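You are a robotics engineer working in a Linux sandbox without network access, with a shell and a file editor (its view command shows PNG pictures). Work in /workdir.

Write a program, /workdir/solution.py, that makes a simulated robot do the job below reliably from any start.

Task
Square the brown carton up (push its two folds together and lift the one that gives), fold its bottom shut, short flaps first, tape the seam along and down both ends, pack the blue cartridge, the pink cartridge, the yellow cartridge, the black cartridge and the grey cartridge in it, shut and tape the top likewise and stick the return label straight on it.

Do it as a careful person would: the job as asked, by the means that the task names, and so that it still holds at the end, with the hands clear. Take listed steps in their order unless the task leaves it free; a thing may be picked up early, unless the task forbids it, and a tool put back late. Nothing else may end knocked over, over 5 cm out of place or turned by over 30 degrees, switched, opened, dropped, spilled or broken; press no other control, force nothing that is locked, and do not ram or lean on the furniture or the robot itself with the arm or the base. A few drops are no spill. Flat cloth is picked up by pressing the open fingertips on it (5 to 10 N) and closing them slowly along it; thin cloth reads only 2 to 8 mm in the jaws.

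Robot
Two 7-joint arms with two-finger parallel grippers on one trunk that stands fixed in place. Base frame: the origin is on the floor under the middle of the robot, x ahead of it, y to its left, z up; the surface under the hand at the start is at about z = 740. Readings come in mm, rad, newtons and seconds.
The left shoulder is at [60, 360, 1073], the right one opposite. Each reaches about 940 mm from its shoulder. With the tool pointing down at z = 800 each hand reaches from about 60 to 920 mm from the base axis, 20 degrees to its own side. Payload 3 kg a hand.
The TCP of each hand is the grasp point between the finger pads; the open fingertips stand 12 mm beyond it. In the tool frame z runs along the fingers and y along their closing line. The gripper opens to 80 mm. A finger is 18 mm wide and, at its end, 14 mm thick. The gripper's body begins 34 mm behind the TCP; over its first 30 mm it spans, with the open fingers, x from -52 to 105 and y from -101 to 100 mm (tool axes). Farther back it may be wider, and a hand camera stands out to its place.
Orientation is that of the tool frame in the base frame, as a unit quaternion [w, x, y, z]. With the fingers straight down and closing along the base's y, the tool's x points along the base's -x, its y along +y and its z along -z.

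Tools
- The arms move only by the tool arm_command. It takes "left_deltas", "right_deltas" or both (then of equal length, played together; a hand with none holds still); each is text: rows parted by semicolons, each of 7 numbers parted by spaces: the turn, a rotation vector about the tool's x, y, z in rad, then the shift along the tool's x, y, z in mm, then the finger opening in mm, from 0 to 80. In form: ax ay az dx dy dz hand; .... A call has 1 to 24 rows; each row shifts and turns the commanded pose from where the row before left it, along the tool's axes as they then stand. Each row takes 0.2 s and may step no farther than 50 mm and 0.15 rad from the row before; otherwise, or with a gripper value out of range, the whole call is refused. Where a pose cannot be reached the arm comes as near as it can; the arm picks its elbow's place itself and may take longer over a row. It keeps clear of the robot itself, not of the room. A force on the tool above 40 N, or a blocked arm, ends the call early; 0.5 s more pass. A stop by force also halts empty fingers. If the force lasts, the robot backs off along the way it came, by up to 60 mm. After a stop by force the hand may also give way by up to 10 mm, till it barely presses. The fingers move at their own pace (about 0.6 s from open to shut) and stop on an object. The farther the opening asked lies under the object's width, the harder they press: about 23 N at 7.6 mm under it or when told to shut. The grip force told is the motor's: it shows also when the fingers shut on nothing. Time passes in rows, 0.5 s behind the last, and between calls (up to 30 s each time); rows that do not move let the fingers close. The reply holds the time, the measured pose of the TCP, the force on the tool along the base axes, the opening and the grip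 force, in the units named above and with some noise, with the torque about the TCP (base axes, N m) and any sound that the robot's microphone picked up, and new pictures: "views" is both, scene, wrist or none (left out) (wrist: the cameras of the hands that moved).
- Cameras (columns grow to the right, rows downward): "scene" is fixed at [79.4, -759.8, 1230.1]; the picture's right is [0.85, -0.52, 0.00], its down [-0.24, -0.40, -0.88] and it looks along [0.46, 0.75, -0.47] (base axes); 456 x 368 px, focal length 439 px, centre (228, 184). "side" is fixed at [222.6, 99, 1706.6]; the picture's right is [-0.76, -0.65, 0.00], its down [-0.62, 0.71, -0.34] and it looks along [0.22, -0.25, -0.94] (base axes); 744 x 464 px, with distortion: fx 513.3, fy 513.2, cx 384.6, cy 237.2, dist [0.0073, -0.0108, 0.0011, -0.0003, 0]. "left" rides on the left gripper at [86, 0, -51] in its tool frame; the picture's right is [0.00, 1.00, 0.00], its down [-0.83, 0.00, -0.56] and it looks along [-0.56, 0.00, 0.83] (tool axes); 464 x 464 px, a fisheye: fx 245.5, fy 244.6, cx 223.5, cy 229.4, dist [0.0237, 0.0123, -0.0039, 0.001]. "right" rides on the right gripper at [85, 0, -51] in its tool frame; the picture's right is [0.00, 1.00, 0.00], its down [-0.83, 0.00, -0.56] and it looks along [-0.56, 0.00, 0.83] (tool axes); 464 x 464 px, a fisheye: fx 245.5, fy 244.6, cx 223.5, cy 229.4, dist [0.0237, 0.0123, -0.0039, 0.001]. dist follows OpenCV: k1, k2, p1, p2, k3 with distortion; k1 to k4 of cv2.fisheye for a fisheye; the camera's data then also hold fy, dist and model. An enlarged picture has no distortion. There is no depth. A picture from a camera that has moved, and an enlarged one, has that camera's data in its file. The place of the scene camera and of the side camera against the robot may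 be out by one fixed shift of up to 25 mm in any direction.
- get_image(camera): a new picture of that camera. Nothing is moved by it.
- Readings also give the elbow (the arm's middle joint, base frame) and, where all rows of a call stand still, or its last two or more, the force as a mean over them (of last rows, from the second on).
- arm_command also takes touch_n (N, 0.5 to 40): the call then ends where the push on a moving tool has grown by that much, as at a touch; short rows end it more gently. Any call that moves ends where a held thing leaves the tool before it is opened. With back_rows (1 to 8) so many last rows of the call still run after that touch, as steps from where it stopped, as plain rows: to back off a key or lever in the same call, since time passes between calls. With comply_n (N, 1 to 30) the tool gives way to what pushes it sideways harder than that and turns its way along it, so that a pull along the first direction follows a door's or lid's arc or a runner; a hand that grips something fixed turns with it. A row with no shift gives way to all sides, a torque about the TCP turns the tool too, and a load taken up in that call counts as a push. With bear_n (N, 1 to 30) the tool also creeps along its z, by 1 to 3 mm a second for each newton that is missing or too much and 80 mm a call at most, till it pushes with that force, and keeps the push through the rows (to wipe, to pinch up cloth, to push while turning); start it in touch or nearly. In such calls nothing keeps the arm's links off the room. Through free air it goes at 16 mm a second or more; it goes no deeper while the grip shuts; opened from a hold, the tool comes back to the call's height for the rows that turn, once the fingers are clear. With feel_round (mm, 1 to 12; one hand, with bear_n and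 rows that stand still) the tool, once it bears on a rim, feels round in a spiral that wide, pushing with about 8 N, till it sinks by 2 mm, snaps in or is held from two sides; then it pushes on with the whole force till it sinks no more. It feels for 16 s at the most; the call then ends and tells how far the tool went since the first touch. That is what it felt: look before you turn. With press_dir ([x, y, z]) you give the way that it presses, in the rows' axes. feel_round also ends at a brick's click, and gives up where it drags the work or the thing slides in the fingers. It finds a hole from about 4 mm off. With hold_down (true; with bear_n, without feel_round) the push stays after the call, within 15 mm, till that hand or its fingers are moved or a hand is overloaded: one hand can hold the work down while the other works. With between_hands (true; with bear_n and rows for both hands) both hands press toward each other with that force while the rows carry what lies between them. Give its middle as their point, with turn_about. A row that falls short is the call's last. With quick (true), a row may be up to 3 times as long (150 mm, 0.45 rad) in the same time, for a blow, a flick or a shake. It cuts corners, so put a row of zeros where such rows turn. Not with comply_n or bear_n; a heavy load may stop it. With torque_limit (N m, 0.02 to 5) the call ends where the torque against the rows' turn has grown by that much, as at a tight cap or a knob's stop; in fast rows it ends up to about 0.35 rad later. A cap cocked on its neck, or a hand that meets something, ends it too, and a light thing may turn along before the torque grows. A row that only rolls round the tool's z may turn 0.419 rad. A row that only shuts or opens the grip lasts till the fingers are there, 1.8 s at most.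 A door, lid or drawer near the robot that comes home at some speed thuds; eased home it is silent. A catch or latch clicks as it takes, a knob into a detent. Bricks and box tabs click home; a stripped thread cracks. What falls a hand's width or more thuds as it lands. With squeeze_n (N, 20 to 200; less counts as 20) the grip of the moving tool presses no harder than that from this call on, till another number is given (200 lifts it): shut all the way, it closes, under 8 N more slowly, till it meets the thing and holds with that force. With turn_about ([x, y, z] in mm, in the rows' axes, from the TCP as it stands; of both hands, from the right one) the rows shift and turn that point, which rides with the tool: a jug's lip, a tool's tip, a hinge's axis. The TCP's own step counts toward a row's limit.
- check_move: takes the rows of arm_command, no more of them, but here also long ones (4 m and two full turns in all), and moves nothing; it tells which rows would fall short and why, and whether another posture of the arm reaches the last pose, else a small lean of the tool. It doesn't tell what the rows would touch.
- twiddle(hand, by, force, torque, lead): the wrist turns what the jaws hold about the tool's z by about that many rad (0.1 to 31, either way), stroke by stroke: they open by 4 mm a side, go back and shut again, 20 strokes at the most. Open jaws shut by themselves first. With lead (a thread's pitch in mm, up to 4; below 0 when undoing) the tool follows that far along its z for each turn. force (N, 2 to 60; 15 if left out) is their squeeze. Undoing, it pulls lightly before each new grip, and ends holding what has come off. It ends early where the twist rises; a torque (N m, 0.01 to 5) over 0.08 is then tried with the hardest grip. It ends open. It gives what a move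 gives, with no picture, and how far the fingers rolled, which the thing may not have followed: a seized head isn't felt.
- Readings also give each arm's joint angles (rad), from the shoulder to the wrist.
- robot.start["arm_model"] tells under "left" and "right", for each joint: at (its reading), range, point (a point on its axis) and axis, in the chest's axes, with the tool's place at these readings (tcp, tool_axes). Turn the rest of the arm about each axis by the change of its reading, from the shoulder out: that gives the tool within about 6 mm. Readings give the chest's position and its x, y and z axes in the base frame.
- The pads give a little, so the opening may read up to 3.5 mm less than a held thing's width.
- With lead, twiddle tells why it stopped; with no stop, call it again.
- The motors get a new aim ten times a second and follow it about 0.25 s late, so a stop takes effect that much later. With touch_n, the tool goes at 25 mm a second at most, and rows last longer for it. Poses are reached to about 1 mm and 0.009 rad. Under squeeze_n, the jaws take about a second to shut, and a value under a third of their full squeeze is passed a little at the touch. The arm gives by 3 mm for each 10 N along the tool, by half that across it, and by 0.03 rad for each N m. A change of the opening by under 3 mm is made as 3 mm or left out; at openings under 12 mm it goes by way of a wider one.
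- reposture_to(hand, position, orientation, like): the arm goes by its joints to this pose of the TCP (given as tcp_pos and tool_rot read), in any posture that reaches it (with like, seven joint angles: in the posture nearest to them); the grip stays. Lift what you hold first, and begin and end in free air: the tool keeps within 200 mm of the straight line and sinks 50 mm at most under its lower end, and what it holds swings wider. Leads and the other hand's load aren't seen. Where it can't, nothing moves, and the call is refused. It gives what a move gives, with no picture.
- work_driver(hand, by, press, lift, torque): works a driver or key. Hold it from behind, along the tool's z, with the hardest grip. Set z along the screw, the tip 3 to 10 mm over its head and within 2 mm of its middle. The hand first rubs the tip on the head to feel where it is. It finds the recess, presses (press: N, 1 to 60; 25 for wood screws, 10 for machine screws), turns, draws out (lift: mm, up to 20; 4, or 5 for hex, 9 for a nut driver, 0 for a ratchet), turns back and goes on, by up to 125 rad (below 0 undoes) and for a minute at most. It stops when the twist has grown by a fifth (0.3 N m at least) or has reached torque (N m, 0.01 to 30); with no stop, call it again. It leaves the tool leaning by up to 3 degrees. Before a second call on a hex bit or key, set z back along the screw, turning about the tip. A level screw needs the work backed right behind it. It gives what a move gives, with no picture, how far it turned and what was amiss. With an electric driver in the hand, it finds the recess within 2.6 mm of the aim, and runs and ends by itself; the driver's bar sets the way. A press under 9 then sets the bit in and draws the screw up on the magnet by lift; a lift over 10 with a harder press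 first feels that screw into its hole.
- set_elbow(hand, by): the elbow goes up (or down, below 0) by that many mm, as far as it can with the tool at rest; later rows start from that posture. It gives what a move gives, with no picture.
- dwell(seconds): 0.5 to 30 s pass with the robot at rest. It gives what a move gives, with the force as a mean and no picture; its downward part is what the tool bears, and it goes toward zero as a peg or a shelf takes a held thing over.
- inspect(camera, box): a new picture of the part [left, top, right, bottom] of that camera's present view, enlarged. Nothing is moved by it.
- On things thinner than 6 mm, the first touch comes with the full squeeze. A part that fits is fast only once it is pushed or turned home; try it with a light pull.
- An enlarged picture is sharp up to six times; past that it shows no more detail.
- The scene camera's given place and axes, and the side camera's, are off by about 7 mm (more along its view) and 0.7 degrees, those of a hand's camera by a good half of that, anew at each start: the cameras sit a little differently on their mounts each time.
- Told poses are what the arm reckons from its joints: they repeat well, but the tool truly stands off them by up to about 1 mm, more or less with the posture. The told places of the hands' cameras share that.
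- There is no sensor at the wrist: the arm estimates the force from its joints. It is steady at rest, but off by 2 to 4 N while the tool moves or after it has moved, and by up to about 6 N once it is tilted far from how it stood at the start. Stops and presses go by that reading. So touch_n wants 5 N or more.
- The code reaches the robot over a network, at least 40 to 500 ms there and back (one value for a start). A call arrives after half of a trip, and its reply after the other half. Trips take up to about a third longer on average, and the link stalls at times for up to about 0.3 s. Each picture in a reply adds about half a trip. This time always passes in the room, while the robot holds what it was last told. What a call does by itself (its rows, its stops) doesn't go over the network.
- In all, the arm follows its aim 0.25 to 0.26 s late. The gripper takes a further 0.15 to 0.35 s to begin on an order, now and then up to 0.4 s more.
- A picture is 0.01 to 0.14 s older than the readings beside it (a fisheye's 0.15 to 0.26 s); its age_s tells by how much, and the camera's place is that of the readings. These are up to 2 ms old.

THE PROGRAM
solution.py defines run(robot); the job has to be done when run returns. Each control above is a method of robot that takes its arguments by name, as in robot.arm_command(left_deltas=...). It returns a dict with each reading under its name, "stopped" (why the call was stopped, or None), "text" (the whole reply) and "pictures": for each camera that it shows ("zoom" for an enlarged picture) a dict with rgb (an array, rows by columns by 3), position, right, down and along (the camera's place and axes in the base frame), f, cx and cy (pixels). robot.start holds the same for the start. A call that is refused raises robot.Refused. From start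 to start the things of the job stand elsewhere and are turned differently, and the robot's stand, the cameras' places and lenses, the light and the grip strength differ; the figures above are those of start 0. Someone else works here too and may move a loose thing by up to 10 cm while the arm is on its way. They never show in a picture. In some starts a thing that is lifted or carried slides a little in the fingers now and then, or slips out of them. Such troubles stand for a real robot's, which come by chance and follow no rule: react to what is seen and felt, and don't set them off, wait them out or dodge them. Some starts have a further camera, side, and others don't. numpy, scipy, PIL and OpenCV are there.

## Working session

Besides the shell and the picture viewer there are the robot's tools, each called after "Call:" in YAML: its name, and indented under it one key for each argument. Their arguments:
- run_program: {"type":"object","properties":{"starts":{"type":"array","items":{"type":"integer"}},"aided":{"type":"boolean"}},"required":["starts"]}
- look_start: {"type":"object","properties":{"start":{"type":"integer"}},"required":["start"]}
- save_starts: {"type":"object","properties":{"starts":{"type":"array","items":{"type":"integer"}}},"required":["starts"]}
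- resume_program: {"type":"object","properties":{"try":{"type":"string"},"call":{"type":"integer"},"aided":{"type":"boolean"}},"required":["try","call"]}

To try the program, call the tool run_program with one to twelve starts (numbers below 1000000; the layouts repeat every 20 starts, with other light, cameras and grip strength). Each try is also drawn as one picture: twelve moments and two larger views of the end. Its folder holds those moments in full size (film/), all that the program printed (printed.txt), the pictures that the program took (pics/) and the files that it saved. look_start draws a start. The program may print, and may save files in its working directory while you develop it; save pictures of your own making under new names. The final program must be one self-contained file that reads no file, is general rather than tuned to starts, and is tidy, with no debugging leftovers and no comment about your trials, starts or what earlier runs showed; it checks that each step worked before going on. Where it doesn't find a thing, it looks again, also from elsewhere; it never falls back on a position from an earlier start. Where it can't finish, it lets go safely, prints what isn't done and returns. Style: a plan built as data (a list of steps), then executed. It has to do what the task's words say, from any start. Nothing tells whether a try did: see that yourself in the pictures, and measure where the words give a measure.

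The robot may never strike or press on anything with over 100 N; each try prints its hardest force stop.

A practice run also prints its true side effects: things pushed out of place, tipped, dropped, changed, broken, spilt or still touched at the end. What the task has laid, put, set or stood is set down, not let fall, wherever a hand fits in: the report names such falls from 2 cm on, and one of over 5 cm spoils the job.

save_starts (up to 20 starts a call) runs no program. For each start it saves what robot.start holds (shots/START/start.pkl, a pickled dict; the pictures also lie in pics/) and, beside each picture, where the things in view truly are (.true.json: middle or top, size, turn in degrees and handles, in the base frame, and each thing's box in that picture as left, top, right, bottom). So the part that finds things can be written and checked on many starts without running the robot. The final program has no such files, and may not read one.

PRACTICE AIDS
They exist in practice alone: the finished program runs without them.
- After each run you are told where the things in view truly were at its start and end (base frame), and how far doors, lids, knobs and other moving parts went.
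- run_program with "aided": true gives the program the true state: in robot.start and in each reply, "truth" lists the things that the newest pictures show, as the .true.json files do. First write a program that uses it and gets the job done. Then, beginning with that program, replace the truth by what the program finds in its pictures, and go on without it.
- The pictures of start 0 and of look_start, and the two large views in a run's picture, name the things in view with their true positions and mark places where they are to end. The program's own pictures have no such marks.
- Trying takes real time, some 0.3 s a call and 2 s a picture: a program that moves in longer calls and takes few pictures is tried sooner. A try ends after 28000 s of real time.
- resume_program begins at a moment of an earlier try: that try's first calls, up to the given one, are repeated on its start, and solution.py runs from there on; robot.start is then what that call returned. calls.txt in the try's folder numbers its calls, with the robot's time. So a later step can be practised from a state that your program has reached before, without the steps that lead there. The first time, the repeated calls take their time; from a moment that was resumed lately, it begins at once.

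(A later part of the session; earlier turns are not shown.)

```bash
cd /workdir; cat src/e_job.py | tail -n +331; cat src/f_run.py
```

```text
        def bear_on_seam(hanging):
            for height in range(19, 0, -3):
                run((-104, height, 5), step=3)
                push = arms.force('right')[2] - hanging
                if push > 7:
                    self.grasp = self.grasp.moved(-X * (height - 10 + (push - 11) / 3))
                    return
            raise Trouble('the roller does not meet the seam')

        def along_and_down():
            run((-104, 10, 5), (106, 10, 5), step=8)
            run((106, 22, 5), (END + 6, 22, 65), (END + 6, -6, 65), step=10)
            run((END - 4, -12, 65), step=3)
            run((END - 4, -38, 65), step=3)
            run((END + 4, -50, 65), (END + 4, -50, 35), step=4, swing=0.08)
            run((END + 40, -50, 35), (END + 40, 90, 10), (60, 130, 0), step=15)

        up = -20, 0, 9          # banked toward the robot, the wrist keeps clear of what stands behind the carton
        give = np.interp(arms.reading['right_finger_force'], [20, 32], [9, 0])      # of the gun in a weak grip
        holding = [holding_down(box, rim, angle) for angle in sweep(start, 90, 8)]
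        arms.approach(left=[holding[0].moved(Z * 15), *holding])
        arms.move(left=holding + [holding[-1].moved(Z * -9)], step=4, hold=2)
        arms.bring(rim + 330, right=poses([(0, 130, 0), (-END - 15, 60, *up), (-END, -35, *up), (-104, 10, 5),
                                           (106, 22, 5), (END + 6, 22, 65), (END - 4, -38, 65)]))
        require(self.gun_sits_well(), 'the gun has slipped')
        shutting = [(-104, 12 + FLAP * cos(angle), 5, WIDTH / 2 + 4 - FLAP * sin(angle)) for angle in sweep(start, 82, 8)]
        run((-104, shutting[0][1] + 20, *shutting[0][2:]), step=20)
        hanging = arms.force('right')[2]
        run(*shutting, step=5)
        bear_on_seam(hanging)
        along_and_down()
        require(self.gun_sits_well(), 'the gun has slipped')
        run((-END - 15, 90, *up), (-END - 12, -35, *up), step=20)
        run((-END + 8 + give, give / 2 - 35, *up), step=3)
        run((-END + 8 + give, give / 2 - 13, *up), step=3)
        run((-END - 6, -4, *up), (-END - 6, 35, *up), (-104, 35, 5), (-104, 25, 5), step=5)
        bear_on_seam(arms.force('right')[2])
        along_and_down()

    def lay_gun_down(self):
        """Lay the gun in its place, or farther out if something is in the way."""
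        arms, high = self.arms, self.carton.rim + 330
        arms.rise('right', height=high)
        arms.shift(Z * 50, 'left', step=10, slack=50)
        if arms.width('right') < 10:
            return
        arms.bring(high, right=self.gun_way(self.gun_home)[::-1])
        arms.park('left')
        self.gun_sits_well()
        for aside in (0, 55):
            place = self.gun_home._replace(y=self.gun_home.y - aside)
            way = self.gun_way(place)
            arms.move(right=way[1 if aside else -1:0:-1], step=14, swing=0.06, slack=100)
            if not arms.move(right=way[0], step=25, touch=8):
                break
        self.release_handle()
        self.gun = place

    def return_gun(self):
        if not self.put_back:
            self.pick_gun_up()
        self.lay_gun_down()
        self.put_back = None
        self.find_gun()
        require(self.gun.near(self.gun_home, 75, 15) and not self.overturned, 'the gun does not lie in its place')

    def check_tape(self):
        self.slide_to(self.spot)
        arms, carton = self.arms, self.carton
        require(min(carton.near, carton.far) > 62, 'the tape does not hold the flaps')
        views = self.eyes.look(**{hand: looking(carton.place.shifted(yaw=90 + 90 * side), 300, carton.rim - TABLE + 190)
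                                  for hand, side in SIDE.items()})
        self.seen = arms.reading
        bare = [name for name, contrast in tape_contrasts(views, carton.place, carton.rim).items() if contrast < 0.25]
        require(not bare, 'there is no tape on ' + ', '.join(bare))

    def flip(self):
        arms, box, goal = self.arms, self.look().place, self.spot
        if self.carton.rim == RIM_UPRIGHT:
            return
        low, high, down = RIM_INVERTED + CARD - 62, TABLE + 195, TABLE + 62
        options = []
        for roll in (180, -180):
            way = [rolling(box, np.interp(pitch, [0, 45], [high, low + 25]), -3, pitch, 0) for pitch in (45, 30, 15, 0)]
            way += [rolling(box.toward(goal, share), high, -3, 0, roll * share) for share in np.linspace(0, 1, 13)[1:]]
            way += [rolling(goal, np.interp(pitch, [-25, 0], [down + 25, high]), -3, pitch, roll) for pitch in (-12, -25)]
            options.append((arms.strain(**by_hand(way[::2])), roll, way))
        _, roll, way = min(options, key=lambda option: option[0])
        start = rolling(box, low, -3, 45, 0)

        def turn_back():
            done = np.argmax([np.trace(pair['left'].R.T @ arms.aim['left'].R) for pair in way])
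            arms.move(**by_hand([*way[done::-1], start]), step=10, slack=30)
            self.part_hands()

        arms.approach(**by_hand([rolling(box, low, 18, 45, 0), *way]))
        self.put_back = turn_back
        arms.move(**start, step=5, hold=2)
        arms.move(**by_hand(way), step=20, swing=0.12, hold=2, slack=15)
        require((arms.force('right') - arms.force('left')) @ goal.u > 4, 'the carton is no longer between the hands')
        self.put_back, self.carton = self.part_hands, Carton(goal, RIM_UPRIGHT, 90, 0, 0, 0, 0)
        arms.move(**rolling(goal, down, -3, -25, roll), step=4, hold=2)
        self.put_back = None
        arms.move(**by_hand([rolling(goal, down + rise, gap, -25, roll) for rise, gap in ((0, 5), (25, 25))]), step=6)
        arms.rise(*HANDS)
        self.look()

    def spread(self):
        self.slide_to(self.spot)
        arms, carton = self.arms, self.carton
        box, rim, start = carton.place, carton.rim, max(carton.near, carton.far)
        self.hopes = [carton.with_flaps(long=-82)]
        way = [inside_long_flaps(box, rim, angle) for angle in sweep(start, -140, 8)]
        arms.approach(**by_hand([inside_long_flaps(box, rim, start, gap=18), *way]))
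        arms.move(**by_hand(way), step=8)
        arms.wait(6)
        arms.move(**by_hand([inside_long_flaps(box, rim, angle) for angle in sweep(-132, -60, 8)]), step=12)
        carton = self.look()
        require(max(carton.near, carton.far) < -55, 'a long flap stands up again')

    def best_pinch(self, colour):
        """The best pinch on a cartridge, and how clear it is of the things around."""
        around = [*self.around(colour), standing(self.tray, 2000, 2000, 0, TABLE),
                  standing(self.carton.place, LENGTH + 2 * CARD, WIDTH + 2 * CARD, TABLE, RIM_UPRIGHT + FLAP)]
        options = []
        for pinch, drawback in cartridge_pinches(self.loose[colour]):
            clearance = min(thing.distances(hand_outline(pinch)).min() for thing in around)
            drawback += 5 * sum(np.linalg.norm(miss.point(-50 * Z) - pinch.point(-50 * Z)) < 12 for miss in self.misses)
            options.append((drawback - 2 * min(clearance, 4), clearance, pinch))
        options = sorted(options, key=lambda option: option[0])[:20]
        return min(options, key=lambda option: option[0] + self.arms.strain(**{self.packer: option[2:]}))[1:]

    def take_cartridge(self, colour, pinch):
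        """Pinch a cartridge and lift it. Returns how it sits in the hand."""
        arms, hand, cartridge = self.arms, self.packer, self.loose[colour]
        self.misses.append(pinch)
        arms.approach(**{hand: [pinch.moved(Z * 45), pinch]})
        if arms.move(**{hand: pinch}, step=5, touch=8):
            require(arms.pose(hand).p[2] < pinch.p[2] + 5, 'the fingers met something on their way down')
            arms.shift(Z * 1.5, hand)
        held = Block((cartridge.p - arms.pose(hand).p) @ pinch.R, pinch.R.T @ cartridge.R, CARTRIDGE)
        require(abs(arms.grip(hand, 0) - np.ptp(held.corners()[:, 1])) < 4, 'the cartridge is not between the fingers')
        self.misses = []

        def put_back():
            if arms.grip(hand, 0) < 10:
                self.loose[colour] = cartridge._replace(p=arms.pose(hand).point(held.p))
            else:
                arms.approach(**{hand: [pinch.moved(Z * 30).opened(0)]})
                arms.move(**{hand: pinch.opened(0)}, step=4, touch=6)

        self.put_back = put_back
        arms.shift(Z * 50, hand, step=12)
        return held

    def stow(self, held):
        """Lower the held cartridge between the others, push those toward the long walls with it and let it go."""
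        arms, hand, box = self.arms, self.packer, self.carton.place
        _, width, _ = np.ptp(held.corners(), axis=0)
        limit = 44.5 - width / 2                        # the fingers keep clear of the walls
        entry = np.clip((self.gap[1] - self.gap[-1]) / 2, -limit, limit)
        pushes = held.corners()[:, 2].max() > 48        # low enough not to tip the others over
        arms.approach(**{hand: [in_carton(box, hand, held, entry, 50), in_carton(box, hand, held, entry)]})
        for w in np.clip(entry + np.array([0, 5, -5, 10, -10]), -limit, limit):
            arms.move(**{hand: in_carton(box, hand, held, w, 45)}, step=10)
            if not arms.move(**{hand: in_carton(box, hand, held, w, 3)}, step=5, touch=7):
                break
        for side in (-1, 1) if self.rows[-1] else (-1,):
            room = WIDTH / 2 - 2 - self.rows[side] if pushes else self.gap[side] - 3
            w = side * min(limit, room - width / 2)
            arms.move(**{hand: in_carton(box, hand, held, w, 3)}, step=6)
            self.gap[side] = side * w + width / 2
        arms.move(**{hand: in_carton(box, hand, held, w)}, step=3, hold=1)
        require(arms.width(hand) > width - 4, 'the cartridge has slipped')
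        self.put_back = None
        self.rows[side] += width
        self.gap[side] -= width
        arms.grip(hand, width + 9)
        arms.move(**{hand: in_carton(box, hand, held, w / 2, 60, width + 9)}, step=15)

    def note_packed(self):
        """Look into the carton, and strike off the cartridges that have turned up in it."""
        box = self.look().place
        for colour in list(self.loose):
            shown = contents(self.eyes.views.values(), box, colour)
            if shown > self.shown.get(colour, np.inf) + 3.5:
                del self.loose[colour]

    def pack(self, colour):
        """Pack a cartridge; if another one hems it in, that one goes first."""
        self.note_packed()
        while colour in self.loose:
            self.arms.park(*set(HANDS) - {self.packer})
            self.find_cartridge(colour)
            pinches = {name: self.best_pinch(name) for name, other in self.loose.items()
                       if other and np.linalg.norm(other.p - self.loose[colour].p) < 75}
            taken = colour if pinches[colour][0] > -1 else max(pinches, key=lambda name: pinches[name][0])
            self.shown = {taken: contents(self.eyes.views.values(), self.carton.place, taken)}
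            self.stow(self.take_cartridge(taken, pinches[taken][1]))
            self.note_packed()
            require(taken not in self.loose, 'the %s cartridge is not to be seen in the carton' % taken)

    def label_spot(self):
        """On the nearer long flap, along the seam."""
        return self.carton.place.shifted(w=-44)

    def lay_label(self):
        arms = self.arms
        self.look()
        spot = self.label_spot()
        if match_label(self.eyes.views.values(), spot, RIM_UPRIGHT + CARD):
            return
        arms.park('right')
        label = self.eyes.find('label', 'left', self.feeder.shifted(-33), lambda place: [looking(place, 125, 275)],
                               match_label)
        pinch = [label_pinch(label, *way) for way in ((19, 22, 40), (0, 0, 40), (-2, 3, 25), (-3, 8, 14), (-3, 18, 0))]
        arms.approach(TABLE + 260, left=pinch)
        arms.move(left=pinch[1], step=8, hold=1)
        arms.move(left=pinch[2:4], hold=3)
        arms.move(left=pinch[4], hold=5)
        arms.move(left=[label_pinch(label, -10, 42, 0), label_pinch(label, -30, 107, 0)], step=5, hold=2)
        arc = [laying(spot, np.sqrt(92 ** 2 - lift ** 2) - 50, lift) for lift in (72, 62, 50, 40, 30, 20, 12)]
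        arms.approach(TABLE + 260, left=[laying(spot, 20, 95), *arc])
        arms.move(left=arc, step=5, hold=2)
        arms.approach(TABLE + 260, right=[dabbing(spot, 30, 20), dabbing(spot, -48, 0)])
        arms.move(right=[dabbing(spot, 30, lift) for lift in DAB[:-1]], step=4, hold=1)
        arms.move(left=laying(spot, 42, 14, 8), step=2, hold=5)
        arms.move(left=[laying(spot, 60, 14, 8), laying(spot, 80, 40, 8)], step=3, hold=2)
        arms.move(left=laying(spot, 160, 200, 8))
        arms.shift(Z * 12, 'right')
        arms.move(right=[dabbing(spot, u, lift) for u in (10, -10, -30, -48) for lift in DAB], step=25)

    def find_label(self):
        spot = self.label_spot()
        views = self.eyes.scan('right', [looking(spot.shifted(yaw=105), 30, 330)])
        label = match_label(views, spot, RIM_UPRIGHT + CARD)
        require(label, 'the label is not on the carton')
        return label

    def press_label(self):
        arms = self.arms
        arms.park('left')
        label = self.find_label()
        arms.approach(TABLE + 260, right=[dabbing(label, 40, 15, 10), dabbing(label, -48, 0)])
        for grip, spots in ((10, (40, 18, -4, -26, -48)), (40, (-48, -26, -4, 18, 40))):
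            arms.move(right=dabbing(label, spots[0], 8, grip), step=8, hold=4)
            arms.move(right=[dabbing(label, u, lift, grip) for u in spots for lift in DAB], step=25)
        require(self.find_label().near(self.label_spot(), 25, 8), 'the label does not lie straight on the carton')

    def finish(self):
        self.arms.park(*HANDS)


# back: how many earlier steps to redo if this one fails; needed: whether the later ones depend on it
Step = namedtuple('Step', 'name action arguments back needed', defaults=((), 0, True))


def shutting(part):
    return [Step('fold the short %s flaps' % part, Job.fold_short),
            Step('fold the long %s flaps' % part, Job.fold_long, back=1),
            Step('take the tape gun for the %s' % part, Job.take_gun),
            Step('tape the %s' % part, Job.tape, back=1),
            Step('put the tape gun back after the %s' % part, Job.return_gun, needed=False),
            Step('check the tape on the %s' % part, Job.check_tape, back=3)]


PLAN = [
    Step('find the things', Job.survey),
    Step('slide the flat carton clear', Job.centre_flat),
    Step('push the folds together and open the carton', Job.square),
    Step('square the carton', Job.overfold, back=1),
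    Step('stand the carton bottom up', Job.stand_up, back=2),
    *shutting('bottom'),
    Step('turn the carton over', Job.flip),
    Step('spread the long top flaps', Job.spread),
    *(Step('pack the %s cartridge' % colour, Job.pack, (colour,)) for colour in COLOURS),
    *shutting('top'),
    Step('lay the label on the carton', Job.lay_label),
    Step('press the label down', Job.press_label, back=1),
    Step('take the hands clear', Job.finish),
]


def carry_out(job, plan, index=0):
    """Go through the plan; after trouble let go and take it up again. Returns the steps that are not done."""
    failures, skipped = Counter(), []
    while index < len(plan):
        step = plan[index]
        try:
            step.action(job, *step.arguments)
            index += 1
        except (Trouble, job.arms.robot.Refused) as trouble:
            print('Could not %s: %s' % (step.name, trouble))
            failures[index] += 1
            for _ in range(3):
                try:
                    job.let_go()
                    break
                except (Trouble, job.arms.robot.Refused) as trouble:
                    print('While letting go: %s' % trouble)
            if failures[index] < ATTEMPTS:
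                index -= step.back
            elif step.needed:
                break
            else:
                skipped.append(step)
                index += 1
    return skipped + plan[index:]


def run(robot):
    left = carry_out(Job(robot), PLAN)
    print('Not done: ' + '; '.join(step.name for step in left) if left else 'The carton is packed, taped and labelled.')
```

```bash
cd /workdir; cat src/d_poses.py
```

```text
# ------------------------------------------------------------------ where the hands go

def pressing_flat(flat, lift):
    """Fingertips of both hands on top of the flat carton."""
    return {hand: tips_on(flat.at(110 * side, 0, TABLE + 11.3 + 1.3 * side + lift),
                          leaning(side * flat.u, 20 + 5 * side, -flat.u), 60, Z) for hand, side in SIDE.items()}


def fold_line(angle):
    """Where along the flat carton its rising fold is kept while it opens."""
    return (LENGTH + WIDTH) / 2 + np.interp(angle, [35, 60], [0, 20])


def backstop(flat, angle, squeeze):
    """The left hand against the fold that stays on the table."""
    tilt = np.interp(angle, [41, 85], [0, 33])
    u = fold_line(angle) - LENGTH - WIDTH * cos(angle) + squeeze
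    height = TABLE + np.interp(angle, [28, 40], [2, 4.5]) + 18 * sin(tilt)
    return pose_with((-9, 0, TIP), flat.at(u, 0, height), leaning(-flat.u, tilt, -flat.u), 50)


def between_folds(flat, angle, squeeze):
    """Both hands against the two folds of the carton, which is opened to an angle."""
    fold = flat.at(fold_line(angle) - squeeze / 2, 0, TABLE + 9 + WIDTH * sin(angle))
    return {'left': backstop(flat, angle, squeeze / 2), 'right': pose_with((-9, 0, 0), fold, axes(-Z, flat.u), 50)}


def astride_fold(flat, crease, angle, press, grip=16):
    """The right fingers astride the raised fold, whose wall is hinged at u = crease."""
    steep = np.interp(angle, [25, 55], [72, 60])
    inset = 16 / sin(steep) if angle < steep else 16 * (sin(steep) + cos(steep) * cos(angle) / sin(angle))
    u = crease + (WIDTH - press) * cos(angle) + CARD * sin(angle) - inset
    roof = flat.at(u, 0, TABLE + 2 * CARD + (WIDTH - press) * sin(angle))
    return pose_with((0, grip / 2, TIP), roof, leaning(flat.u, 90 - steep, -flat.w), grip)


def standing_up(tube, angle, goal, hand, skew):
    """A pinch on the upper bottom flap of the lying carton, and the way that stands it up at goal."""
    side = SIDE[hand]
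    ahead = tube.w * cos(skew) - side * tube.u * sin(skew)
    flap = tube.at(WIDTH * cos(angle) + 50 * side, 10 - DEPTH / 2 - FLAP, TABLE + 1.5 * CARD + WIDTH * sin(angle))
    pinch = Pose(flap, axes(ahead, side * tube.u), 0)
    middle = tube.shifted(WIDTH / 2 * cos(angle))
    path = []
    for share in np.linspace(0, 1, 13):
        place, pitch = middle.toward(goal, share), 90 * share
        R = turn(Z, place.yaw - tube.yaw) @ turn(tube.u, -pitch)
        height = TABLE + 15 + (CARD + WIDTH / 2) * cos(pitch) + (DEPTH / 2 + FLAP) * sin(pitch)
        offset = pinch.p - middle.at(z=TABLE + CARD + WIDTH / 2)
        path.append(Pose(place.at(z=height) + R @ offset, R @ pinch.R, 0))
    return pinch, path


def on_flap(hinge, inward, x, angle, reach, tilt, grip, face=1, gap=0):
    """The inner fingertip on the outer (face 1) or inner (face -1) side of a flap that leans inward by angle."""
    R = leaning(-inward, tilt, x)
    inner = np.sign(R[:, 1] @ inward)
    along = inward * sin(angle) + Z * cos(angle)
    normal = face * (Z * sin(angle) - inward * cos(angle))
    if face > 0 and angle < -tilt:
        edge = hinge + along * FLAP + normal * CARD / 2 - inward * gap
        return pose_with((0, inner * (grip / 2 + FINGER), TIP - 15), edge, R, grip)
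    clear = (CARD if face > 0 else 0) + FINGER / 2 * abs(R[:, 1] @ normal) + gap
    return pose_with((0, inner * (grip + FINGER) / 2, TIP), hinge + along * reach + normal * clear, R, grip)


def on_short_flaps(box, rim, shear, angle, gap=0):
    across = box.w * sin(shear) + box.u * cos(shear)
    reach, tilt = np.interp(angle, [90, 130], [50, 42]), np.interp(angle, [110, 152], [25, 15])
    return {hand: on_flap(box.at(side * LENGTH / 2, 0, rim - SHORT_DROP), -side * np.cross(across, Z), -across,
                          angle, reach, tilt, 80, gap=gap) for hand, side in SIDE.items()}


def on_long_flaps(box, rim, angle, gap=0):
    reach = np.interp(angle, [-15, 20, 70], [60, 48, 40])
    tilt, grip = np.interp(angle, [-20, 15], [15, 35]), np.interp(angle, [-70, -25], [10, 80])
    return {hand: on_flap(box.at(0, side * WIDTH / 2, rim), -side * box.w, side * box.u,
                          angle, reach, tilt, grip, gap=gap) for hand, side in SIDE.items()}


def inside_long_flaps(box, rim, angle, gap=0):
    tilt, grip = np.interp(angle, [-70, -30], [15, 25]), np.interp(angle, [-90, -30], [40, 80])
    return {hand: on_flap(box.at(0, side * WIDTH / 2, rim), -side * box.w, side * box.u,
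                          angle, 55, tilt, grip, face=-1, gap=gap) for hand, side in SIDE.items()}


def squeezing(box, height, gap, ends, tilt):
    """Both hands against the end walls or the long walls of the carton."""
    across, half = (box.u, LENGTH / 2) if ends else (box.w, WIDTH / 2)
    return {hand: tips_on(box.at(z=height) + side * across * (half + CARD + gap),
                          leaning(side * across, tilt, side * across), 60, side * across)
            for hand, side in SIDE.items()}


def rolling(box, height, gap, pitch, roll):
    """Both hands against the end walls, pitched down from level and rolled about the carton's length."""
    poses = {}
    for hand, side in SIDE.items():
        out = side * box.u
        R = turn(box.u, roll) @ leaning(out, 90 - pitch, out * sin(pitch) - Z * cos(pitch))
        poses[hand] = tips_on(box.at(side * (LENGTH / 2 + CARD + gap), 0, height), R, 60, out)
    return poses


def holding_down(box, rim, angle):
    """The left fingertips on the nearer long flap, clear of the seam."""
    spot = box.at(0, 22 * sin(angle) - CARD * cos(angle) - WIDTH / 2, rim + 22 * cos(angle) + CARD * sin(angle))
    return tips_on(spot, leaning(-box.w, 55, Z), 70, Z)


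ROLLER = np.array([223.0, -32.0, 29.0])     # in the gun's frame: from the handle's middle, on the table
END = LENGTH / 2 + CARD + 12                # along the carton, where the roller's middle is as it touches an end wall
GUN_OUTLINE = (120, 25, 52), (-61, 0, 10), (223, -32, 12)      # circles round its roll, its butt and its roller
GUN_GRASP = Pose(np.array([54.0, 0.0, 30.0]), axes(-Z, -X), 0)


def gun_lying(place, grasp, lift=0):
    """The right hand on the gun that lies on the table."""
    R = turn(Z, place.yaw)
    return Pose(place.at(z=TABLE + lift) + R @ grasp.p, R @ grasp.R, 0)


def gun_raising(place, grasp, aloft, yaw):
    """The way on which the lying gun is lifted and swung till it hangs head down, where its weight can't turn it."""
    way = [gun_lying(place, grasp, lift) for lift in (30, 170)]
    for share in np.linspace(0, 1, 6)[1:]:
        turned = place.shifted(yaw=wrap(yaw - place.yaw) * share)
        R = turn(turned.w, 90 * share) @ gun_lying(turned, grasp).R
        way.append(Pose(way[1].p + (aloft - way[1].p) * [share, share, np.sqrt(share)], R, 0))
    return way


def on_butt(place, a, height, lean):
    """The right hand near the butt of a gun that points along a place, leaning toward its head."""
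    return Pose(place.at(a, 0, TABLE + height), leaning(place.u, lean, -place.u), 0)


def tipping_gun(home):
    """The way on which a gun that hangs by its butt is swung past upright and laid down on its other side."""
    back = home.shifted(yaw=180)
    arc = [on_butt(back, 305 * cos(angle) - 255, 30 * cos(angle) + 292 * sin(angle), 15 + angle * 0.4)
           for angle in sweep(78, 2, 8)]
    return [on_butt(back, -190, 310, -10), on_butt(back, -190, 310, 46), *arc]


def gun_working(box, rim, grasp, along, height, lean, aside=0, bank=0):
    """The right hand with the gun's roller over the seam, its handle leaning ahead."""
    R = turn(box.u, bank) @ turn(box.w, lean) @ axes(box.w, -Z)
    return Pose(box.at(along, aside, rim + CARD + height) + R @ (grasp.p - ROLLER), R @ grasp.R, 0)


def hand_outline(pose):
    """Points on the outside of a hand: fingertips, fingers, body, drive, camera and wrist."""
    finger = pose.grip / 2 + np.array([0, 0.5, 1]) * FINGER
    parts = (((-9, 0, 9), finger, (TIP, 0)), ((-9, 9), finger[2:] + 10, (-22,)), ((-20, 20), range(1, 102, 20), (-34,)),
             ((-52,), (16,), (-44, -78)), ((90, 105), (13,), (-47, -66)), ((-45, 45), (0, 30), (-100, -150, -200)))
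    points = np.array([point for part in parts for point in itertools.product(*part)])
    return pose.p + np.r_[points, points * [1, -1, 1]] @ pose.R.T


def cartridge_pinches(cartridge):
    """Pinches on the corners of a cartridge, each with its drawbacks. With a slant, its other end hangs low."""
    slants = {27: 0, 36: 1, 45: 2, 54: 3, 18: 4, 9: 6, 0: 7}
    for (closing, other), s, t, slant in itertools.product(((1, 2), (2, 1)), (-1, 1), (-1, 1), slants):
        along, down = cartridge.R[:, 0] * s, cartridge.R[:, other] * t
        R = axes(down * cos(slant) + along * sin(slant), along * cos(slant) - down * sin(slant))
        p = cartridge.p - (along * CARTRIDGE[0] + down * CARTRIDGE[other]) / 2 + R @ (15 * sin(45 - slant) + 1, 0, 6)
        if -R[2, 2] > cos(50) and (cartridge.p - p) @ R[:, 2] > 10:
            for room in (18, 13, 8):
                yield Pose(p, R, CARTRIDGE[closing] + room), slants[slant] + 4 * closing - room / 5 - along[1] / 2


def in_carton(box, hand, held, w, lift=0, grip=0):
    """A hand as deep in the open carton as it fits with the cartridge that is given in its frame."""
    height = max(TABLE + 75, FLOOR + 1 + held.corners()[:, 2].max())
    u = np.clip(9 - held.p[0], -45, -7)
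    return Pose(box.at(SIDE[hand] * u, w, height + lift), axes(-Z, SIDE[hand] * box.u), grip)


def label_pinch(label, back, lift, grip):
    """The left fingers at the end of the label that stands out of its feeder."""
    return Pose(label.at(-46 - back, 0, TABLE + 78 + lift), leaning(-label.u, 30, -label.w), grip)


def laying(spot, back, lift, grip=0):
    """The left fingertips with the label's end, behind and above the spot that its middle is to lie on."""
    return pose_with(TIP * Z, spot.at(-back, 0, RIM_UPRIGHT + CARD + lift), leaning(-spot.u, 45, -spot.w), grip)


DAB = 5, 2.5, 0.5, -1.5, -3.5, -3.5, 5      # heights of the fingertips in one gentle press


def dabbing(spot, u, lift, grip=30):
    """The right fingertips on the label."""
    return tips_on(spot.at(u, 0, RIM_UPRIGHT + CARD + lift), leaning(spot.u, 25, spot.u), grip, Z)
```

```bash
cd /workdir; ls runs | tail -15; tail -40 runs/097_start45/printed.txt | cut -c1-260; cat lr1.py | head -60
```

```text
096_start48
096_start49
096_start53
097_start34
097_start38
097_start40
097_start41
097_start42
097_start43
097_start44
097_start45
097_start46
097_start48
097_start49
097_start53
   641 l [ 311  103 1070] F[-1  0 -1] g79.9 RP 
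   642 l [310 102 965] F[ 0  2 -1] g79.9  
    643 label NOT FOUND ([456.0, 375.0, 741.0])
FAILED 643 [('lay_label', 1752), ('find', 1001)]
Could not lay the label on the carton: the label is not to be seen
   644 l [ 311  103 1070] F[-1  1  1] g79.9  
   645 l [ 480  400 1091] F[ 0  0 -1] g79.9 RP 
#24 lay_label @645 t1345
   646 l [ 479 -199 1194] F[ 0 -1 -1] g79.9 RP 
   647 r [ 398 -504 1199] F[-1 -1 -1] g79.9 RP 
   648 l [ 479 -199 1194] F[ 1  0 -1] g79.9 r [ 398 -504 1199] F[-1 -2 -1] g79.9  
    650 carton 0.73 (435 -365 -114) s91 L91 88 S90 90 err -0.3 0.1 -0.4 | wall 89 90 90 90 90
    650 label NOT FOUND ([456.0, 375.0, 741.0])
   651 r [ 400 -650 1090] F[0 0 1] g79.9 RP 
   652 l [ 420  103 1070] F[ 0  0 -1] g79.9 RP 
   653 l [421 102 965] F[0 0 0] g79.9  
    654 label NOT FOUND ([456.0, 375.0, 741.0])
   655 l [ 421  103 1070] F[1 0 0] g79.9  
   656 l [ 420   -8 1070] F[ 1  1 -1] g79.9 RP 
   657 l [421  -8 965] F[-1  0  0] g79.9  
    658 label NOT FOUND ([456.0, 375.0, 741.0])
   659 l [ 420   -7 1070] F[ 0  0 -2] g79.9  
   660 l [ 421  213 1070] F[0 0 0] g79.9 RP 
   661 l [421 213 965] F[-1  1  0] g79.9  
    662 label NOT FOUND ([456.0, 375.0, 741.0])
   663 l [ 421  213 1070] F[ 0  0 -2] g79.9  
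   664 l [ 530  104 1070] F[-1  0  0] g79.9 RP 
   665 l [530 103 965] F[-1 -1  1] g79.9  
    666 label NOT FOUND ([456.0, 375.0, 741.0])
   667 l [ 531  103 1070] F[0 1 0] g79.9  
   668 l [ 310  102 1070] F[-1  0 -2] g79.9 RP 
   669 l [310 102 965] F[-1  1  1] g79.9  
    670 label NOT FOUND ([456.0, 375.0, 741.0])
FAILED 670 [('lay_label', 1752), ('find', 1001)]
Could not lay the label on the carton: the label is not to be seen
   671 l [ 310  102 1070] F[0 0 0] g79.9  
   672 l [ 480  400 1090] F[ 1 -1  1] g79.9 RP 
LEFT 3
                                                                                                                                                                                                                                                                    
END t1382 [(4, 'the carton did not slide along'), (24, 'there is no way for the left hand'), (24, 'the label is not to be seen'), (24, 'the label is not to be seen'), (24, 'the label is not to be seen')]
from off import *
import re
label=Place(455,93,-11); spot=Place(435,-365,-114).shifted(w=-44)
pinch=[label_pinch(label,*w) for w in((19,22,40),(0,0,40),(-2,3,25),(-3,8,14),(-3,18,0),(-30,107,0))]
qs,c=track('left',[pinch[0].raised(1000)]+pinch+[pinch[-1].raised(1000)]); print(qs[-1],c)
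arc=[laying(spot,np.sqrt(92**2-l**2)-50,l) for l in(72,62,50,40,30,20,12)]
g=[laying(spot,20,95).raised(1000),laying(spot,20,95),*arc]
q2,c=track('left',g); print(q2[0],c,K['left'].low,K['left'].high)
Q=np.linspace(qs[-1],q2[0],9); p=K['left'].forward(Q)[0]; print(p); qr=track('right',[Pose(PARKED['right'],axes(-Z,-X),0)])[0][0]
print([round(own('left',q)) for q in Q],[round(gap(q,qr)) for q in Q])
```

```bash
cd /workdir; cat src/z_dev.py; cat build.py; cat mock.py
```

```text
# ---- dev harness
import pickle, base64, traceback, zlib
np.set_printoptions(precision=1, suppress=True, linewidth=200)
LOG = []
class Counting:
    def __init__(s, robot, n): s._r, s.n = robot, n; s.start = dict(robot.start); s.Refused = robot.Refused; s.th = {}; s.peak = {}; s.t = 0
    def __getattr__(s, name):
        f = getattr(s._r, name)
        def g(**k):
            s.n += 1
            try: r = f(**k)
            except s.Refused as e:
                s.n -= 1; print('   refused', s.n, name, k.get('hand'), np.round(k.get('position', 0)), str(e)[:40]); raise
            for p in r.get('pictures', {}).values(): p['n'] = s.n
            s.th.update({t['name'].replace('brown carton ', ''): dict(t, n=s.n) for t in r.get('truth', [])})
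            s.t = r.get('time_s', s.t)
            if name in ('arm_command', 'reposture_to'):
                hs = [h for h in HANDS if h + '_deltas' in k or k.get('hand') == h]
                big = max(np.linalg.norm(r[h + '_wrist_force']) for h in hs)
                if DEV.get('v', 0) > 2:
                    t = {t['name'].replace('brown carton ', ''): t for t in s._r.get_image(camera='scene')['truth']}; s.n += 1
                    print('      T', t.get('brown carton', {}).get('centre'), t.get('brown carton', {}).get('tilt'), [(n[:2], v['now']) for n, v in t.items() if 'wall' in n][:1])
                if DEV.get('v', 0) > 1 or DEV.get('v') and big > 4 or r['stopped'] and 'as much as' not in r['stopped']:
                    print('  ', s.n, *['%s %s F%s g%.1f%s' % (h[0], np.round(r[h + '_tcp_pos']).astype(int), np.round(r[h + '_wrist_force']).astype(int), r[h + '_grip_width'], '/%.0f' % r[h + '_finger_force'] if r[h + '_finger_force'] > 3 else '') for h in hs], 'RP' if name == 'reposture_to' else '', (r['stopped'] or '')[:110])
            return r
        return g
    def fresh(s, k=2): return {n: t for n, t in s.th.items() if t['n'] > s.n - k}
def plain(o):
    if isinstance(o, tuple) and hasattr(o, '_fields'): return ('__nt', type(o).__name__, [plain(x) for x in o])
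    if isinstance(o, dict): return {k: plain(v) for k, v in o.items()}
    if isinstance(o, (list, tuple)): return type(o)(plain(x) for x in o)
    return o
def rich(o):
    if isinstance(o, tuple) and len(o) == 3 and isinstance(o[0], str) and o[0] == '__nt': return globals()[o[1]](*[rich(x) for x in o[2]])
    if isinstance(o, dict): return {k: rich(v) for k, v in o.items()}
    if isinstance(o, (list, tuple)): return type(o)(rich(x) for x in o)
    return o
def snapshot(job, robot):
    keep = lambda o: {k: v for k, v in vars(o).items() if k not in ('arms', 'eyes', 'robot', 'views', 'seen', 'put_back')}
    return zlib.compress(pickle.dumps(plain((robot.n, keep(job), keep(job.eyes), job.arms.aim, {k: v for k, v in job.arms.reading.items() if k not in ('pictures', 'text', 'truth', 'arm_model')}, robot.start['arm_model'], job.seen is job.arms.reading))))
def carton_error(c, t):
    if 'brown carton' not in t: return ''
    f = t['brown carton']; P = Place(*f['centre'][:2], c.place.yaw + wrap(f['yaw'] - c.place.yaw, 180))
    now = lambda n: '%.0f' % t[n]['now'] if n in t and 'now' in t[n] else '?'
    if c.rim:
        if 'back wall' not in t: return 'no back wall'
        P = Place(*(np.array(f['centre']) + t['back wall']['centre'])[:2] / 2, P.yaw); k = 'bottom' if c.rim > 880 else 'top'
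        flaps = ' '.join(now('%s %s flap' % (n, k)) for n in ('front', 'back', 'left', 'right'))
    else: flaps = ''
    d = c.place.at() - P.at()
    return 'err %.1f %.1f %.1f | wall %s %s' % (d @ P.u, d @ P.w, c.place.yaw - P.yaw, now('left wall'), flaps)
def spy(robot, job):
    G = globals()
    def wrapped(name, report):
        f = G[name]
        def g(*a):
            r = f(*a); t = robot.fresh(); views = [x for x in a if isinstance(x, View)] or [v for x in a if hasattr(x, '__iter__') and not isinstance(x, (str, tuple)) for v in (x.values() if isinstance(x, dict) else x) if isinstance(v, View)]
            LOG.append(plain((name, [(v.picture['n'], v.opening) for v in views], [x for x in a if isinstance(x, (str, float, Place, list)) and not (isinstance(x, list) and x and isinstance(x[0], View))], r, t)))
            m = report(r, t, *a)
            if m: print('   ', robot.n, m)
            return r
        G[name] = g
    def off(p, t, name, f):
        if not p: return 'NOT FOUND' + (' (%s)' % t[name]['centre'] if name in t else '')
        if name not in t: return '(%.0f %.0f %.0f)' % p
        T = f(Place(*t[name]['centre'][:2], t[name]['yaw'])); d = p.at() - T.at()
        return '(%.0f %.0f %.0f) err %.1f %.1f %.1f' % (*p, d @ T.u, d @ T.w, wrap(p.yaw - T.yaw, 180))
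    wrapped('match_carton', lambda r, t, *a: 'carton %.2f (%.0f %.0f %.0f) s%.0f ' % (r[0], *r[1].place, r[1].shear) + ('L%.0f %.0f S%.0f %.0f ' % (r[1].near, r[1].far, r[1].left, r[1].right) if r[1].rim else '') + carton_error(r[1], t))
    wrapped('match_gun', lambda r, t, v, s, f: ('gun ' if f is gun_shape else 'OVERTURNED ') + off(r, t, 'green tape gun', lambda p: p.shifted(-84.7, -17 if f is gun_shape else 17)))
    def cart(r, t, v, c, spot, reach, *a):
        T = t.get(c + ' cartridge')
        if not r: return c + ' NOT FOUND %s' % (T and T['centre'])
        if reach != 90 and T and np.linalg.norm(r.p - T['centre']) < 6: return None
        return '%s %s tilt %.0f err %s' % (c, r.p.round(), np.degrees(np.arccos(min(1, abs(r.R[2, 2])))), T and r.p - T['centre'])
    wrapped('match_cartridge', cart)
    wrapped('match_label', lambda r, t, *a: 'label ' + off(r, t, 'return label', lambda p: p.shifted(yaw=90)))
    def inside(r, t, v, b, c):
        if c not in job.shown: return None
        d = {k: np.array(t[k + ' cartridge']['centre']) - b.at() for k in COLOURS if k + ' cartridge' in t}
        return 'contents %s %.0f ' % (c, r - job.shown[c]) + ' '.join('%s(%.0f %.0f%s)' % (k[:3], x @ b.u, x @ b.w, ' z%.0f' % x[2] if abs(x[2] - 767) > 2 else '') for k, x in d.items() if np.hypot(*x[:2]) < 120)
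    wrapped('contents', inside)
    wrapped('tape_contrasts', lambda r, t, *a: 'tape ' + ' '.join('%.0f' % (v * 10) for v in r.values()))
    def droop(r, t, v, P):
        g = t.get('green tape gun')
        if not g or 'handles' not in g: return 'droop %.1f' % r
        c, h = ((np.array(x) - P.p) @ P.R for x in (g['centre'], g['handles'][0]))
        return 'droop %.1f true %.1f c %s grasp %.1f' % (r, np.degrees((c[2] - h[2]) / 93), c, job.grasp.p[0])
    wrapped('gun_droop', droop)
def run(robot):
    robot = Counting(robot, 0); first = DEV.get('first', 0)
    if DEV.get('state'):
        robot.n, js, es, aim, reading, model, seen = rich(pickle.loads(zlib.decompress(base64.b64decode(DEV['state']))))
        robot.start.update(reading); robot.start['arm_model'] = model; robot.start.setdefault('chest position', [0, 0, 1073.])
    job = Job(robot); spy(robot, job)
    if DEV.get('state'):
        vars(job).update(js); vars(job.eyes).update(es); job.arms.aim = aim; job.seen = job.arms.reading if seen else None
    class Stop(BaseException): pass
    def logged(i, step):
        def action(job, *a):
            import os
            k = 0
            while os.path.exists('state_%d%s.bin' % (i, 'abcdefghijklmnopqrstuvwxyz'[k - 1] if k else '')): k += 1
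            open('state_%d%s.bin' % (i, 'abcdefghijklmnopqrstuvwxyz'[k - 1] if k else ''), 'wb').write(snapshot(job, robot))
            pickle.dump((LOG, job.eyes.mounts, job.eyes.whites), open('log.pkl', 'wb'))
            if i > DEV.get('last', 99): raise Stop
            DEV['step'] = step.action.__name__
            print('#%d %s @%d t%d' % (i, step.action.__name__, robot.n, robot.t))
            try: step.action(job, *a)
            except (Trouble, robot.Refused) as e:
                print('FAILED', robot.n, [(f.name, f.lineno) for f in traceback.extract_tb(e.__traceback__)][1:3]); DEV['fails'] = DEV.get('fails', []) + [(i, str(e)[:50])]
                if len(DEV['fails']) > DEV.get('f', 4): print(e); raise Stop
                raise
        return step._replace(action=action)
    try: left = carry_out(job, [logged(i, s) for i, s in enumerate(PLAN)], first); print('LEFT', len(left))
    except Stop: pass
    except Exception: print(traceback.format_exc()[-900:])
    pickle.dump((LOG, job.eyes.mounts, job.eyes.whites), open('log.pkl', 'wb'))
    if 'extra' in globals(): extra(job, robot)
    if DEV.get('quiet', 1): print(' ' * 2000 + '\nEND t%d' % robot.t, DEV.get('fails', ''))

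def look_at(robot, cam, p, zoom=5):
    c = robot.start.get('pictures', {}).get(cam) or DEV.setdefault(cam + 'pic', None) or robot.get_image(camera=cam)['pictures'][cam]
    DEV[cam + 'pic'] = c
    d = np.array(p) - c['position']; z = d @ c['along']; u = c['cx'] + c['f'] * (d @ c['right']) / z; v = c['cy'] + c['f'] * (d @ c['down']) / z
    H, W = c['rgb'].shape[:2]; w, h = W / zoom / 2, H / zoom / 2
    u, v = np.clip(u, w + 1, W - w - 1), np.clip(v, h + 1, H - h - 1)
    return robot.inspect(camera=cam, box=[int(u - w), int(v - h), int(u + w), int(v + h)])
#!/usr/bin/env python3
"""build.py [from=RUN:STEP] [last=N] [v=1] [f=maxfails] [quiet=0] [x=extra.py] | final"""
import sys,glob,base64,pickle,zlib
a=dict((x.split('=')+['1'])[:2] for x in sys.argv[1:])
rd=lambda n:open('/workdir/src/'+n+'.py').read()
s=''.join(rd(n).rstrip('\n')+'\n\n\n' for n in['a_base','b_arms','c_eyes','d_poses','e_job'])+rd('f_run').lstrip('\n')
if 'final' not in a:
    dev={k:int(a[k]) for k in('last','v','f','quiet') if k in a}
    if 'from' in a:
        r,st=a['from'].split(':'); d=sorted(glob.glob('/workdir/runs/'+r+'*'))[0]; b=open(f'{d}/state_{st}.bin','rb').read()
        dev.update(first=int(st.rstrip('abcdefgh')),state=base64.b64encode(b).decode()); print('resume',d.split('/')[-1],pickle.loads(zlib.decompress(b))[0])
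    s+='\nDEV=%r\n'%dev+rd('z_dev')+(open(a['x']).read() if 'x' in a else '')
if 'chunk' in a: s=s.replace('len(rows[hand]), 24)','len(rows[hand]), %s)'%a['chunk']).replace('[i:i + 24]','[i:i + %s]'%a['chunk'])
open('/workdir/solution.py','w').write(s); compile(s,'s','exec')
"""kinematic dry run: python3 mock.py 0 3 5"""
import sys,os,time
os.environ['OMP_NUM_THREADS']='1'
import off,pickle,numpy as np
from off import spheres,gap,own,K,ARM
from o2 import HP,boxdist
from sv import survey
exec(''.join(open('/workdir/src/%s.py'%n).read()+'\n' for n in('a_base','b_arms','c_eyes','d_poses','e_job','f_run')))
np.set_printoptions(precision=2,suppress=True,linewidth=200)
JOB0=sum(open('/workdir/src/%s.py'%n).read().count('\n')+1 for n in('a_base','b_arms','c_eyes','d_poses'))
def layout(s):
    f='/workdir/v/layout%d.pkl'%s
    if not os.path.exists(f):
        P,poses,th=survey(s); M=pickle.load(open('/workdir/mounts.pkl','rb')); W=white_of(View(P['v2']['right'])); V=[View(P[v]['right'],80,M[s]['right'],W) for v in('v0','v1','v2','v3')]
        c=th['brown carton']; F=Place(*c['centre'][:2],c['yaw']).shifted(75)
        g=rough_place(V,green,gun_shape,Place(550,-600,0),784,350,range(-180,180,8))
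        pickle.dump((th,tuple(g),tuple(table_edge(V[2],F))),open(f,'wb'))
    return pickle.load(open(f,'rb'))
GUNPTS=np.array([(-61,0,30,14),(0,0,30,14),(60,0,30,14),(223,-32,29,22),(180,-10,29,22)]+[(120+27*cos(a),24+27*sin(a),29,25) for a in range(0,360,60)],float)
class Mock:
    class Refused(Exception): pass
    def __init__(s,n):
        s.th,g,e=layout(n); s.gun,s.edge=Place(*g),Place(*e); s.q={h:np.array(ARM[h]['at'],float) for h in HANDS}; s.g={h:80 for h in HANDS}; s.notes={}; s.step=''; s.t=0; s.job=None
        s.cmd={h:s.fk(h) for h in HANDS}; s.start=dict(s.read(),arm_model=ARM); s.start['chest position']=[0,0,1073.]
        l=s.th.get('carton leaflet'); s.leaf=Place(*l['centre'][:2],l['yaw']+90) if l else Place(s.edge.x+510,-250,0)
        s.P=lambda n,dy=0:Place(*s.th[n]['centre'][:2],s.th[n]['yaw']+dy); s.left=list(COLOURS)
    def fk(s,h): p,R,_,_=K[h].forward(s.q[h][None]); return Pose(p[0],R[0],0)
    def read(s):
        r={'stopped':None}
        for h in HANDS:
            p=s.fk(h); w=s.g[h] or {'stand_up':3,'pack':23,'lay_label':0.3}.get(s.step.split(':')[-1],22)
            r.update({h+'_tcp_pos':p.p,h+'_tool_rot':np.roll(Rotation.from_matrix(p.R).as_quat(),1),h+'_grip_width':w,h+'_wrist_force':('flip' in s.step)*np.array([0,-SIDE[h]*9.,0])+np.array([0,0,11.*(h=='right' and 'tape' in s.step and (p.p[2]-s.job.carton.rim)<186+p.R[2,2]*0)]),h+'_joint angles':s.q[h],h+'_finger_force':20})
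        return r
    def note(s,k,v,limit):
        if v<limit:
            if os.environ.get('DBG')==k: print(s.step,k,round(v),s.q['left'],s.q['right'],s.fk('left').p,s.fk('right').p)
            if k[:5] in('short','limit','carto'):
                import traceback; k+='@%d'%[f.lineno-JOB0 for f in traceback.extract_stack() if f.name==s.step.split(':')[1]][0]
            d=s.notes.setdefault(s.step,{}); d[k]=min(d.get(k,1e9),round(v))
    def check(s,hands):
        s.note('gap',gap(s.q['left'],s.q['right']),30)
        for h in hands:
            p=s.fk(h); P=HP@p.R.T+p.p; S=spheres(h,s.q[h],True); s.note('own'+h[0],own(h,s.q[h]),20)
            F=np.array([p.point(np.array([x,y*(s.g[h]/2+14),12.])) for x in(-9,9) for y in(-1,1)])
            B=np.r_[np.c_[P,np.zeros(len(P))],S[9:-6]]
            s.note('table'+h[0],(B[:,2]-B[:,3]).min()-740,8)
            if h=='right' and s.job.put_back==s.job.lay_gun_down:
                G=(GUNPTS[:,:3]-GUN_GRASP.p)@GUN_GRASP.R@p.R.T+p.p; B=np.r_[B,np.c_[G,GUNPTS[:,3]]]
                s.note('butt',np.hypot(*(G[0]-K[h].points[0])[:2])-130,10)
                if 'return' in s.step or not isinstance(hands,dict): s.note('gun-box',boxdist(G,s.job.carton.place,(113,78),s.job.carton.rim+66)-25,20)
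                L=spheres('right',s.q['right'])[:-9]; s.note('gun-own',(np.linalg.norm(G[:,None]-L[None,:,:3],axis=2)-L[None,:,3]-GUNPTS[:,3,None]).min(),int(os.environ.get('OWN',25)))
                L=spheres('left',s.q['left']); s.note('gun-left',(np.linalg.norm(G[:,None]-L[None,:,:3],axis=2)-L[None,:,3]-GUNPTS[:,3,None]).min(),15)
            elif 'gun' not in s.step:
                A=np.r_[B,np.c_[F,np.zeros(4)]]; d=A[:,:3]-s.gun.at(120,24); s.note('gun'+h[0],min((np.hypot(np.maximum(np.hypot(d[:,0],d[:,1])-52,0),np.maximum(d[:,2]-794,0))-A[:,3]).min(),boxdist(A[:,:3],s.gun,(62,10),784)),8)
            d=B[:,:3]-s.leaf.at(z=873); n=-s.leaf.u*0.81+Z*0.59; up=s.leaf.u*0.59+Z*0.81
            s.note('leaf'+h[0],(np.linalg.norm([np.maximum(d@n,0),np.maximum(abs(d@s.leaf.w)-210,0),np.maximum(d@up-165,0)],axis=0)-B[:,3]).min(),int(os.environ.get('LEAF',25)))
            if 'pack' in s.step and p.p[1]>s.job.carton.place.y+130:
                c=s.job.carton.place; d=B[:,:3]-c.at(-113,0,830); s.note('carton'+h[0],(np.linalg.norm([d@c.u,np.maximum(abs(d@c.w)-78,0),np.maximum(abs(d[:,2])-88,0)],axis=0)-B[:,3]).min(),18)
            A=np.r_[P,F] if 'label' not in s.step else P
            s.note('feeder'+h[0],boxdist(A,s.P('label feeder'),(60,59),815),6)
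            A=np.r_[P,F] if 'pack' not in s.step else P
            s.note('cartr'+h[0],min([boxdist(A,s.P(c+' cartridge'),(44,12),784) for c in s.left]+[99]),6)
    def arm_command(s,views=None,touch_n=None,**k):
        rows={h:[[float(v) for v in r.split()] for r in k[h+'_deltas'].split(';')] for h in HANDS if h+'_deltas' in k}
        for i in range(len(list(rows.values())[0])):
            s.t+=0.2
            for h in rows:
                r=rows[h][i]; c=s.cmd[h]; assert np.linalg.norm(r[:3])<0.15 and np.linalg.norm(r[3:6])<50
                s.cmd[h]=c=Pose(c.p+c.R@r[3:6],c.R@Rotation.from_rotvec(r[:3]).as_matrix(),0); s.g[h]=r[6]
                s.q[h]=K[h].solve(c,s.q[h][None],5)[0][0]; f=s.fk(h)
                if np.linalg.norm(f.p-c.p)>1: s.q[h]=K[h].solve(c,s.q[h][None],12)[0][0]; f=s.fk(h)
                s.note('short'+h[0],-np.linalg.norm(f.p-c.p),-2); m=np.r_[s.q[h]-K[h].low,K[h].high-s.q[h]]; s.note('limit'+h[0]+'%+d'%((m.argmin()%7+1)*(m.argmin()//7*2-1)),100*m.min(),6)
            if i%2==0: s.check(rows)
            if touch_n==6 and i==3: return dict(s.read(),stopped='as much as was asked')
        s.t+=0.7; return s.read()
    def reposture_to(s,hand,position,orientation,like):
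        pose=Pose(np.array(position),Rotation.from_quat(np.roll(orientation,-1)).as_matrix(),0); q,c=K[hand].solve(pose,np.array([like]),4); qs=np.linspace(s.q[hand],q[0],12)
        p=K[hand].forward(qs)[0]; d=p[-1]-p[0]; t=np.clip((p-p[0])@d/(d@d+1e-9),0,1); dev=np.linalg.norm(p-p[0]-t[:,None]*d,axis=1).max(); sink=min(p[0,2],p[-1,2])-p[:,2].min()
        g=[gap(x,s.q['right']) if hand=='left' else gap(s.q['left'],x) for x in qs]
        why='reach' if np.linalg.norm(p[-1]-pose.p)>2 else 'dev' if dev>200 else 'sink' if sink>50 else 'gap' if min(g[1:])<min(55,g[0]) else None
        if why: d=s.notes.setdefault(s.step,{}); k='no%s_%s'%(hand[0],why); d[k]=d.get(k,0)+1; raise s.Refused(why)
        for x in qs: s.q[hand]=x; s.check([hand])
        s.cmd[hand]=pose; s.t+=2.7; return s.read()
    def dwell(s,seconds): s.t+=seconds; return s.read()
def dry(n,first=0,last=99):
    r=Mock(n); G=globals(); job=r.job=Job(r)
    Eyes.view=lambda s,h:None
    def mc(views,guesses,spot,gun):
        c=guesses[0]; P=np.concatenate(c.shape()); d=P-r.gun.at(120,24)
        r.note('box-gun',min((np.hypot(np.maximum(np.hypot(d[:,0],d[:,1])-52,0),np.maximum(d[:,2]-794,0))).min(),boxdist(P,r.gun,(62,10),784)),10)
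        r.note('box-tray',boxdist(P,Place(*np.mean([r.P(k+' cartridge') for k in COLOURS],0)),(57,150),784),5); r.note('box-edge',P[P[:,2]<748,0].min()-r.edge.x,0)
        return 0.8,c
    G.update(match_carton=mc,match_gun=lambda v,s,f:r.gun,contents=lambda v,b,c:20.*(c not in r.left),tape_contrasts=lambda *a:{},gun_droop=lambda *a:float(os.environ.get('DROOP',1)),
      match_cartridge=lambda v,c,*a:standing(r.P(c+' cartridge').shifted(-2),84,24,743,783),match_label=lambda v,s,z=815:r.P('return label',90) if z==815 else s if 'press' in r.step else None,
      find_mounts=lambda *a:job.eyes.mounts,white_of=lambda v:1,table_edge=lambda *a:r.edge,cartridges=lambda *a:{c:r.P(c+' cartridge') for c in COLOURS},
      rough_place=lambda v,c,*a:r.P('brown carton').shifted(75) if c is brown else r.P('pink cartridge') if c is not navy else r.P('label feeder',90),View=lambda *a:None)
    Eyes.view=lambda s,h:type('V',(),{'picture':0})
    out=''; take=Job.take_cartridge
    def tk(j,c,p):
        if p.grip<41 or abs(p.R[2,2]+0.891)>0.01 or p.R[1,0]<0: r.note('pinch%d_%d'%(p.grip,np.degrees(np.arccos(-p.R[2,2]))*np.sign(p.R[1,0])),0,1)
        r.left.remove(c); return take(j,c,p)
    Job.take_cartridge=tk
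    for i,st in enumerate(PLAN[:last+1]):
        r.step='%d:%s'%(i,st.action.__name__)
        try: st.action(job,*st.arguments)
        except Trouble as e: out='FAIL %s %s'%(r.step,e); break
    print(n,'edge %d spot %d %d gap %d t%d'%(r.edge.x,*job.spot[:2],job.left_limit-job.right_limit,r.t),out,'\n    '+' | '.join(k.split(':')[0]+' '+' '.join('%s=%d'%x for x in v.items()) for k,v in ((k,{a:b for a,b in v.items() if not(a.endswith('_gap') and b<3 or a=='gun-left' and b>=15 or a=='tablel' and b>=7 or a=='box-edge' and b>-5)}) for k,v in r.notes.items()) if v),flush=True)
if __name__=='__main__':
    a=[x for x in sys.argv[1:] if '=' not in x]; o=dict(x.split('=') for x in sys.argv[1:] if '=' in x)
    ns=[int(x) for x in a] or range(20)
    for n in ns: layout(n)
    import multiprocessing as mp
    with mp.Pool(2,maxtasksperchild=1) as p: p.starmap(dry,[(n,0,int(o.get('last',99))) for n in ns],1)
```

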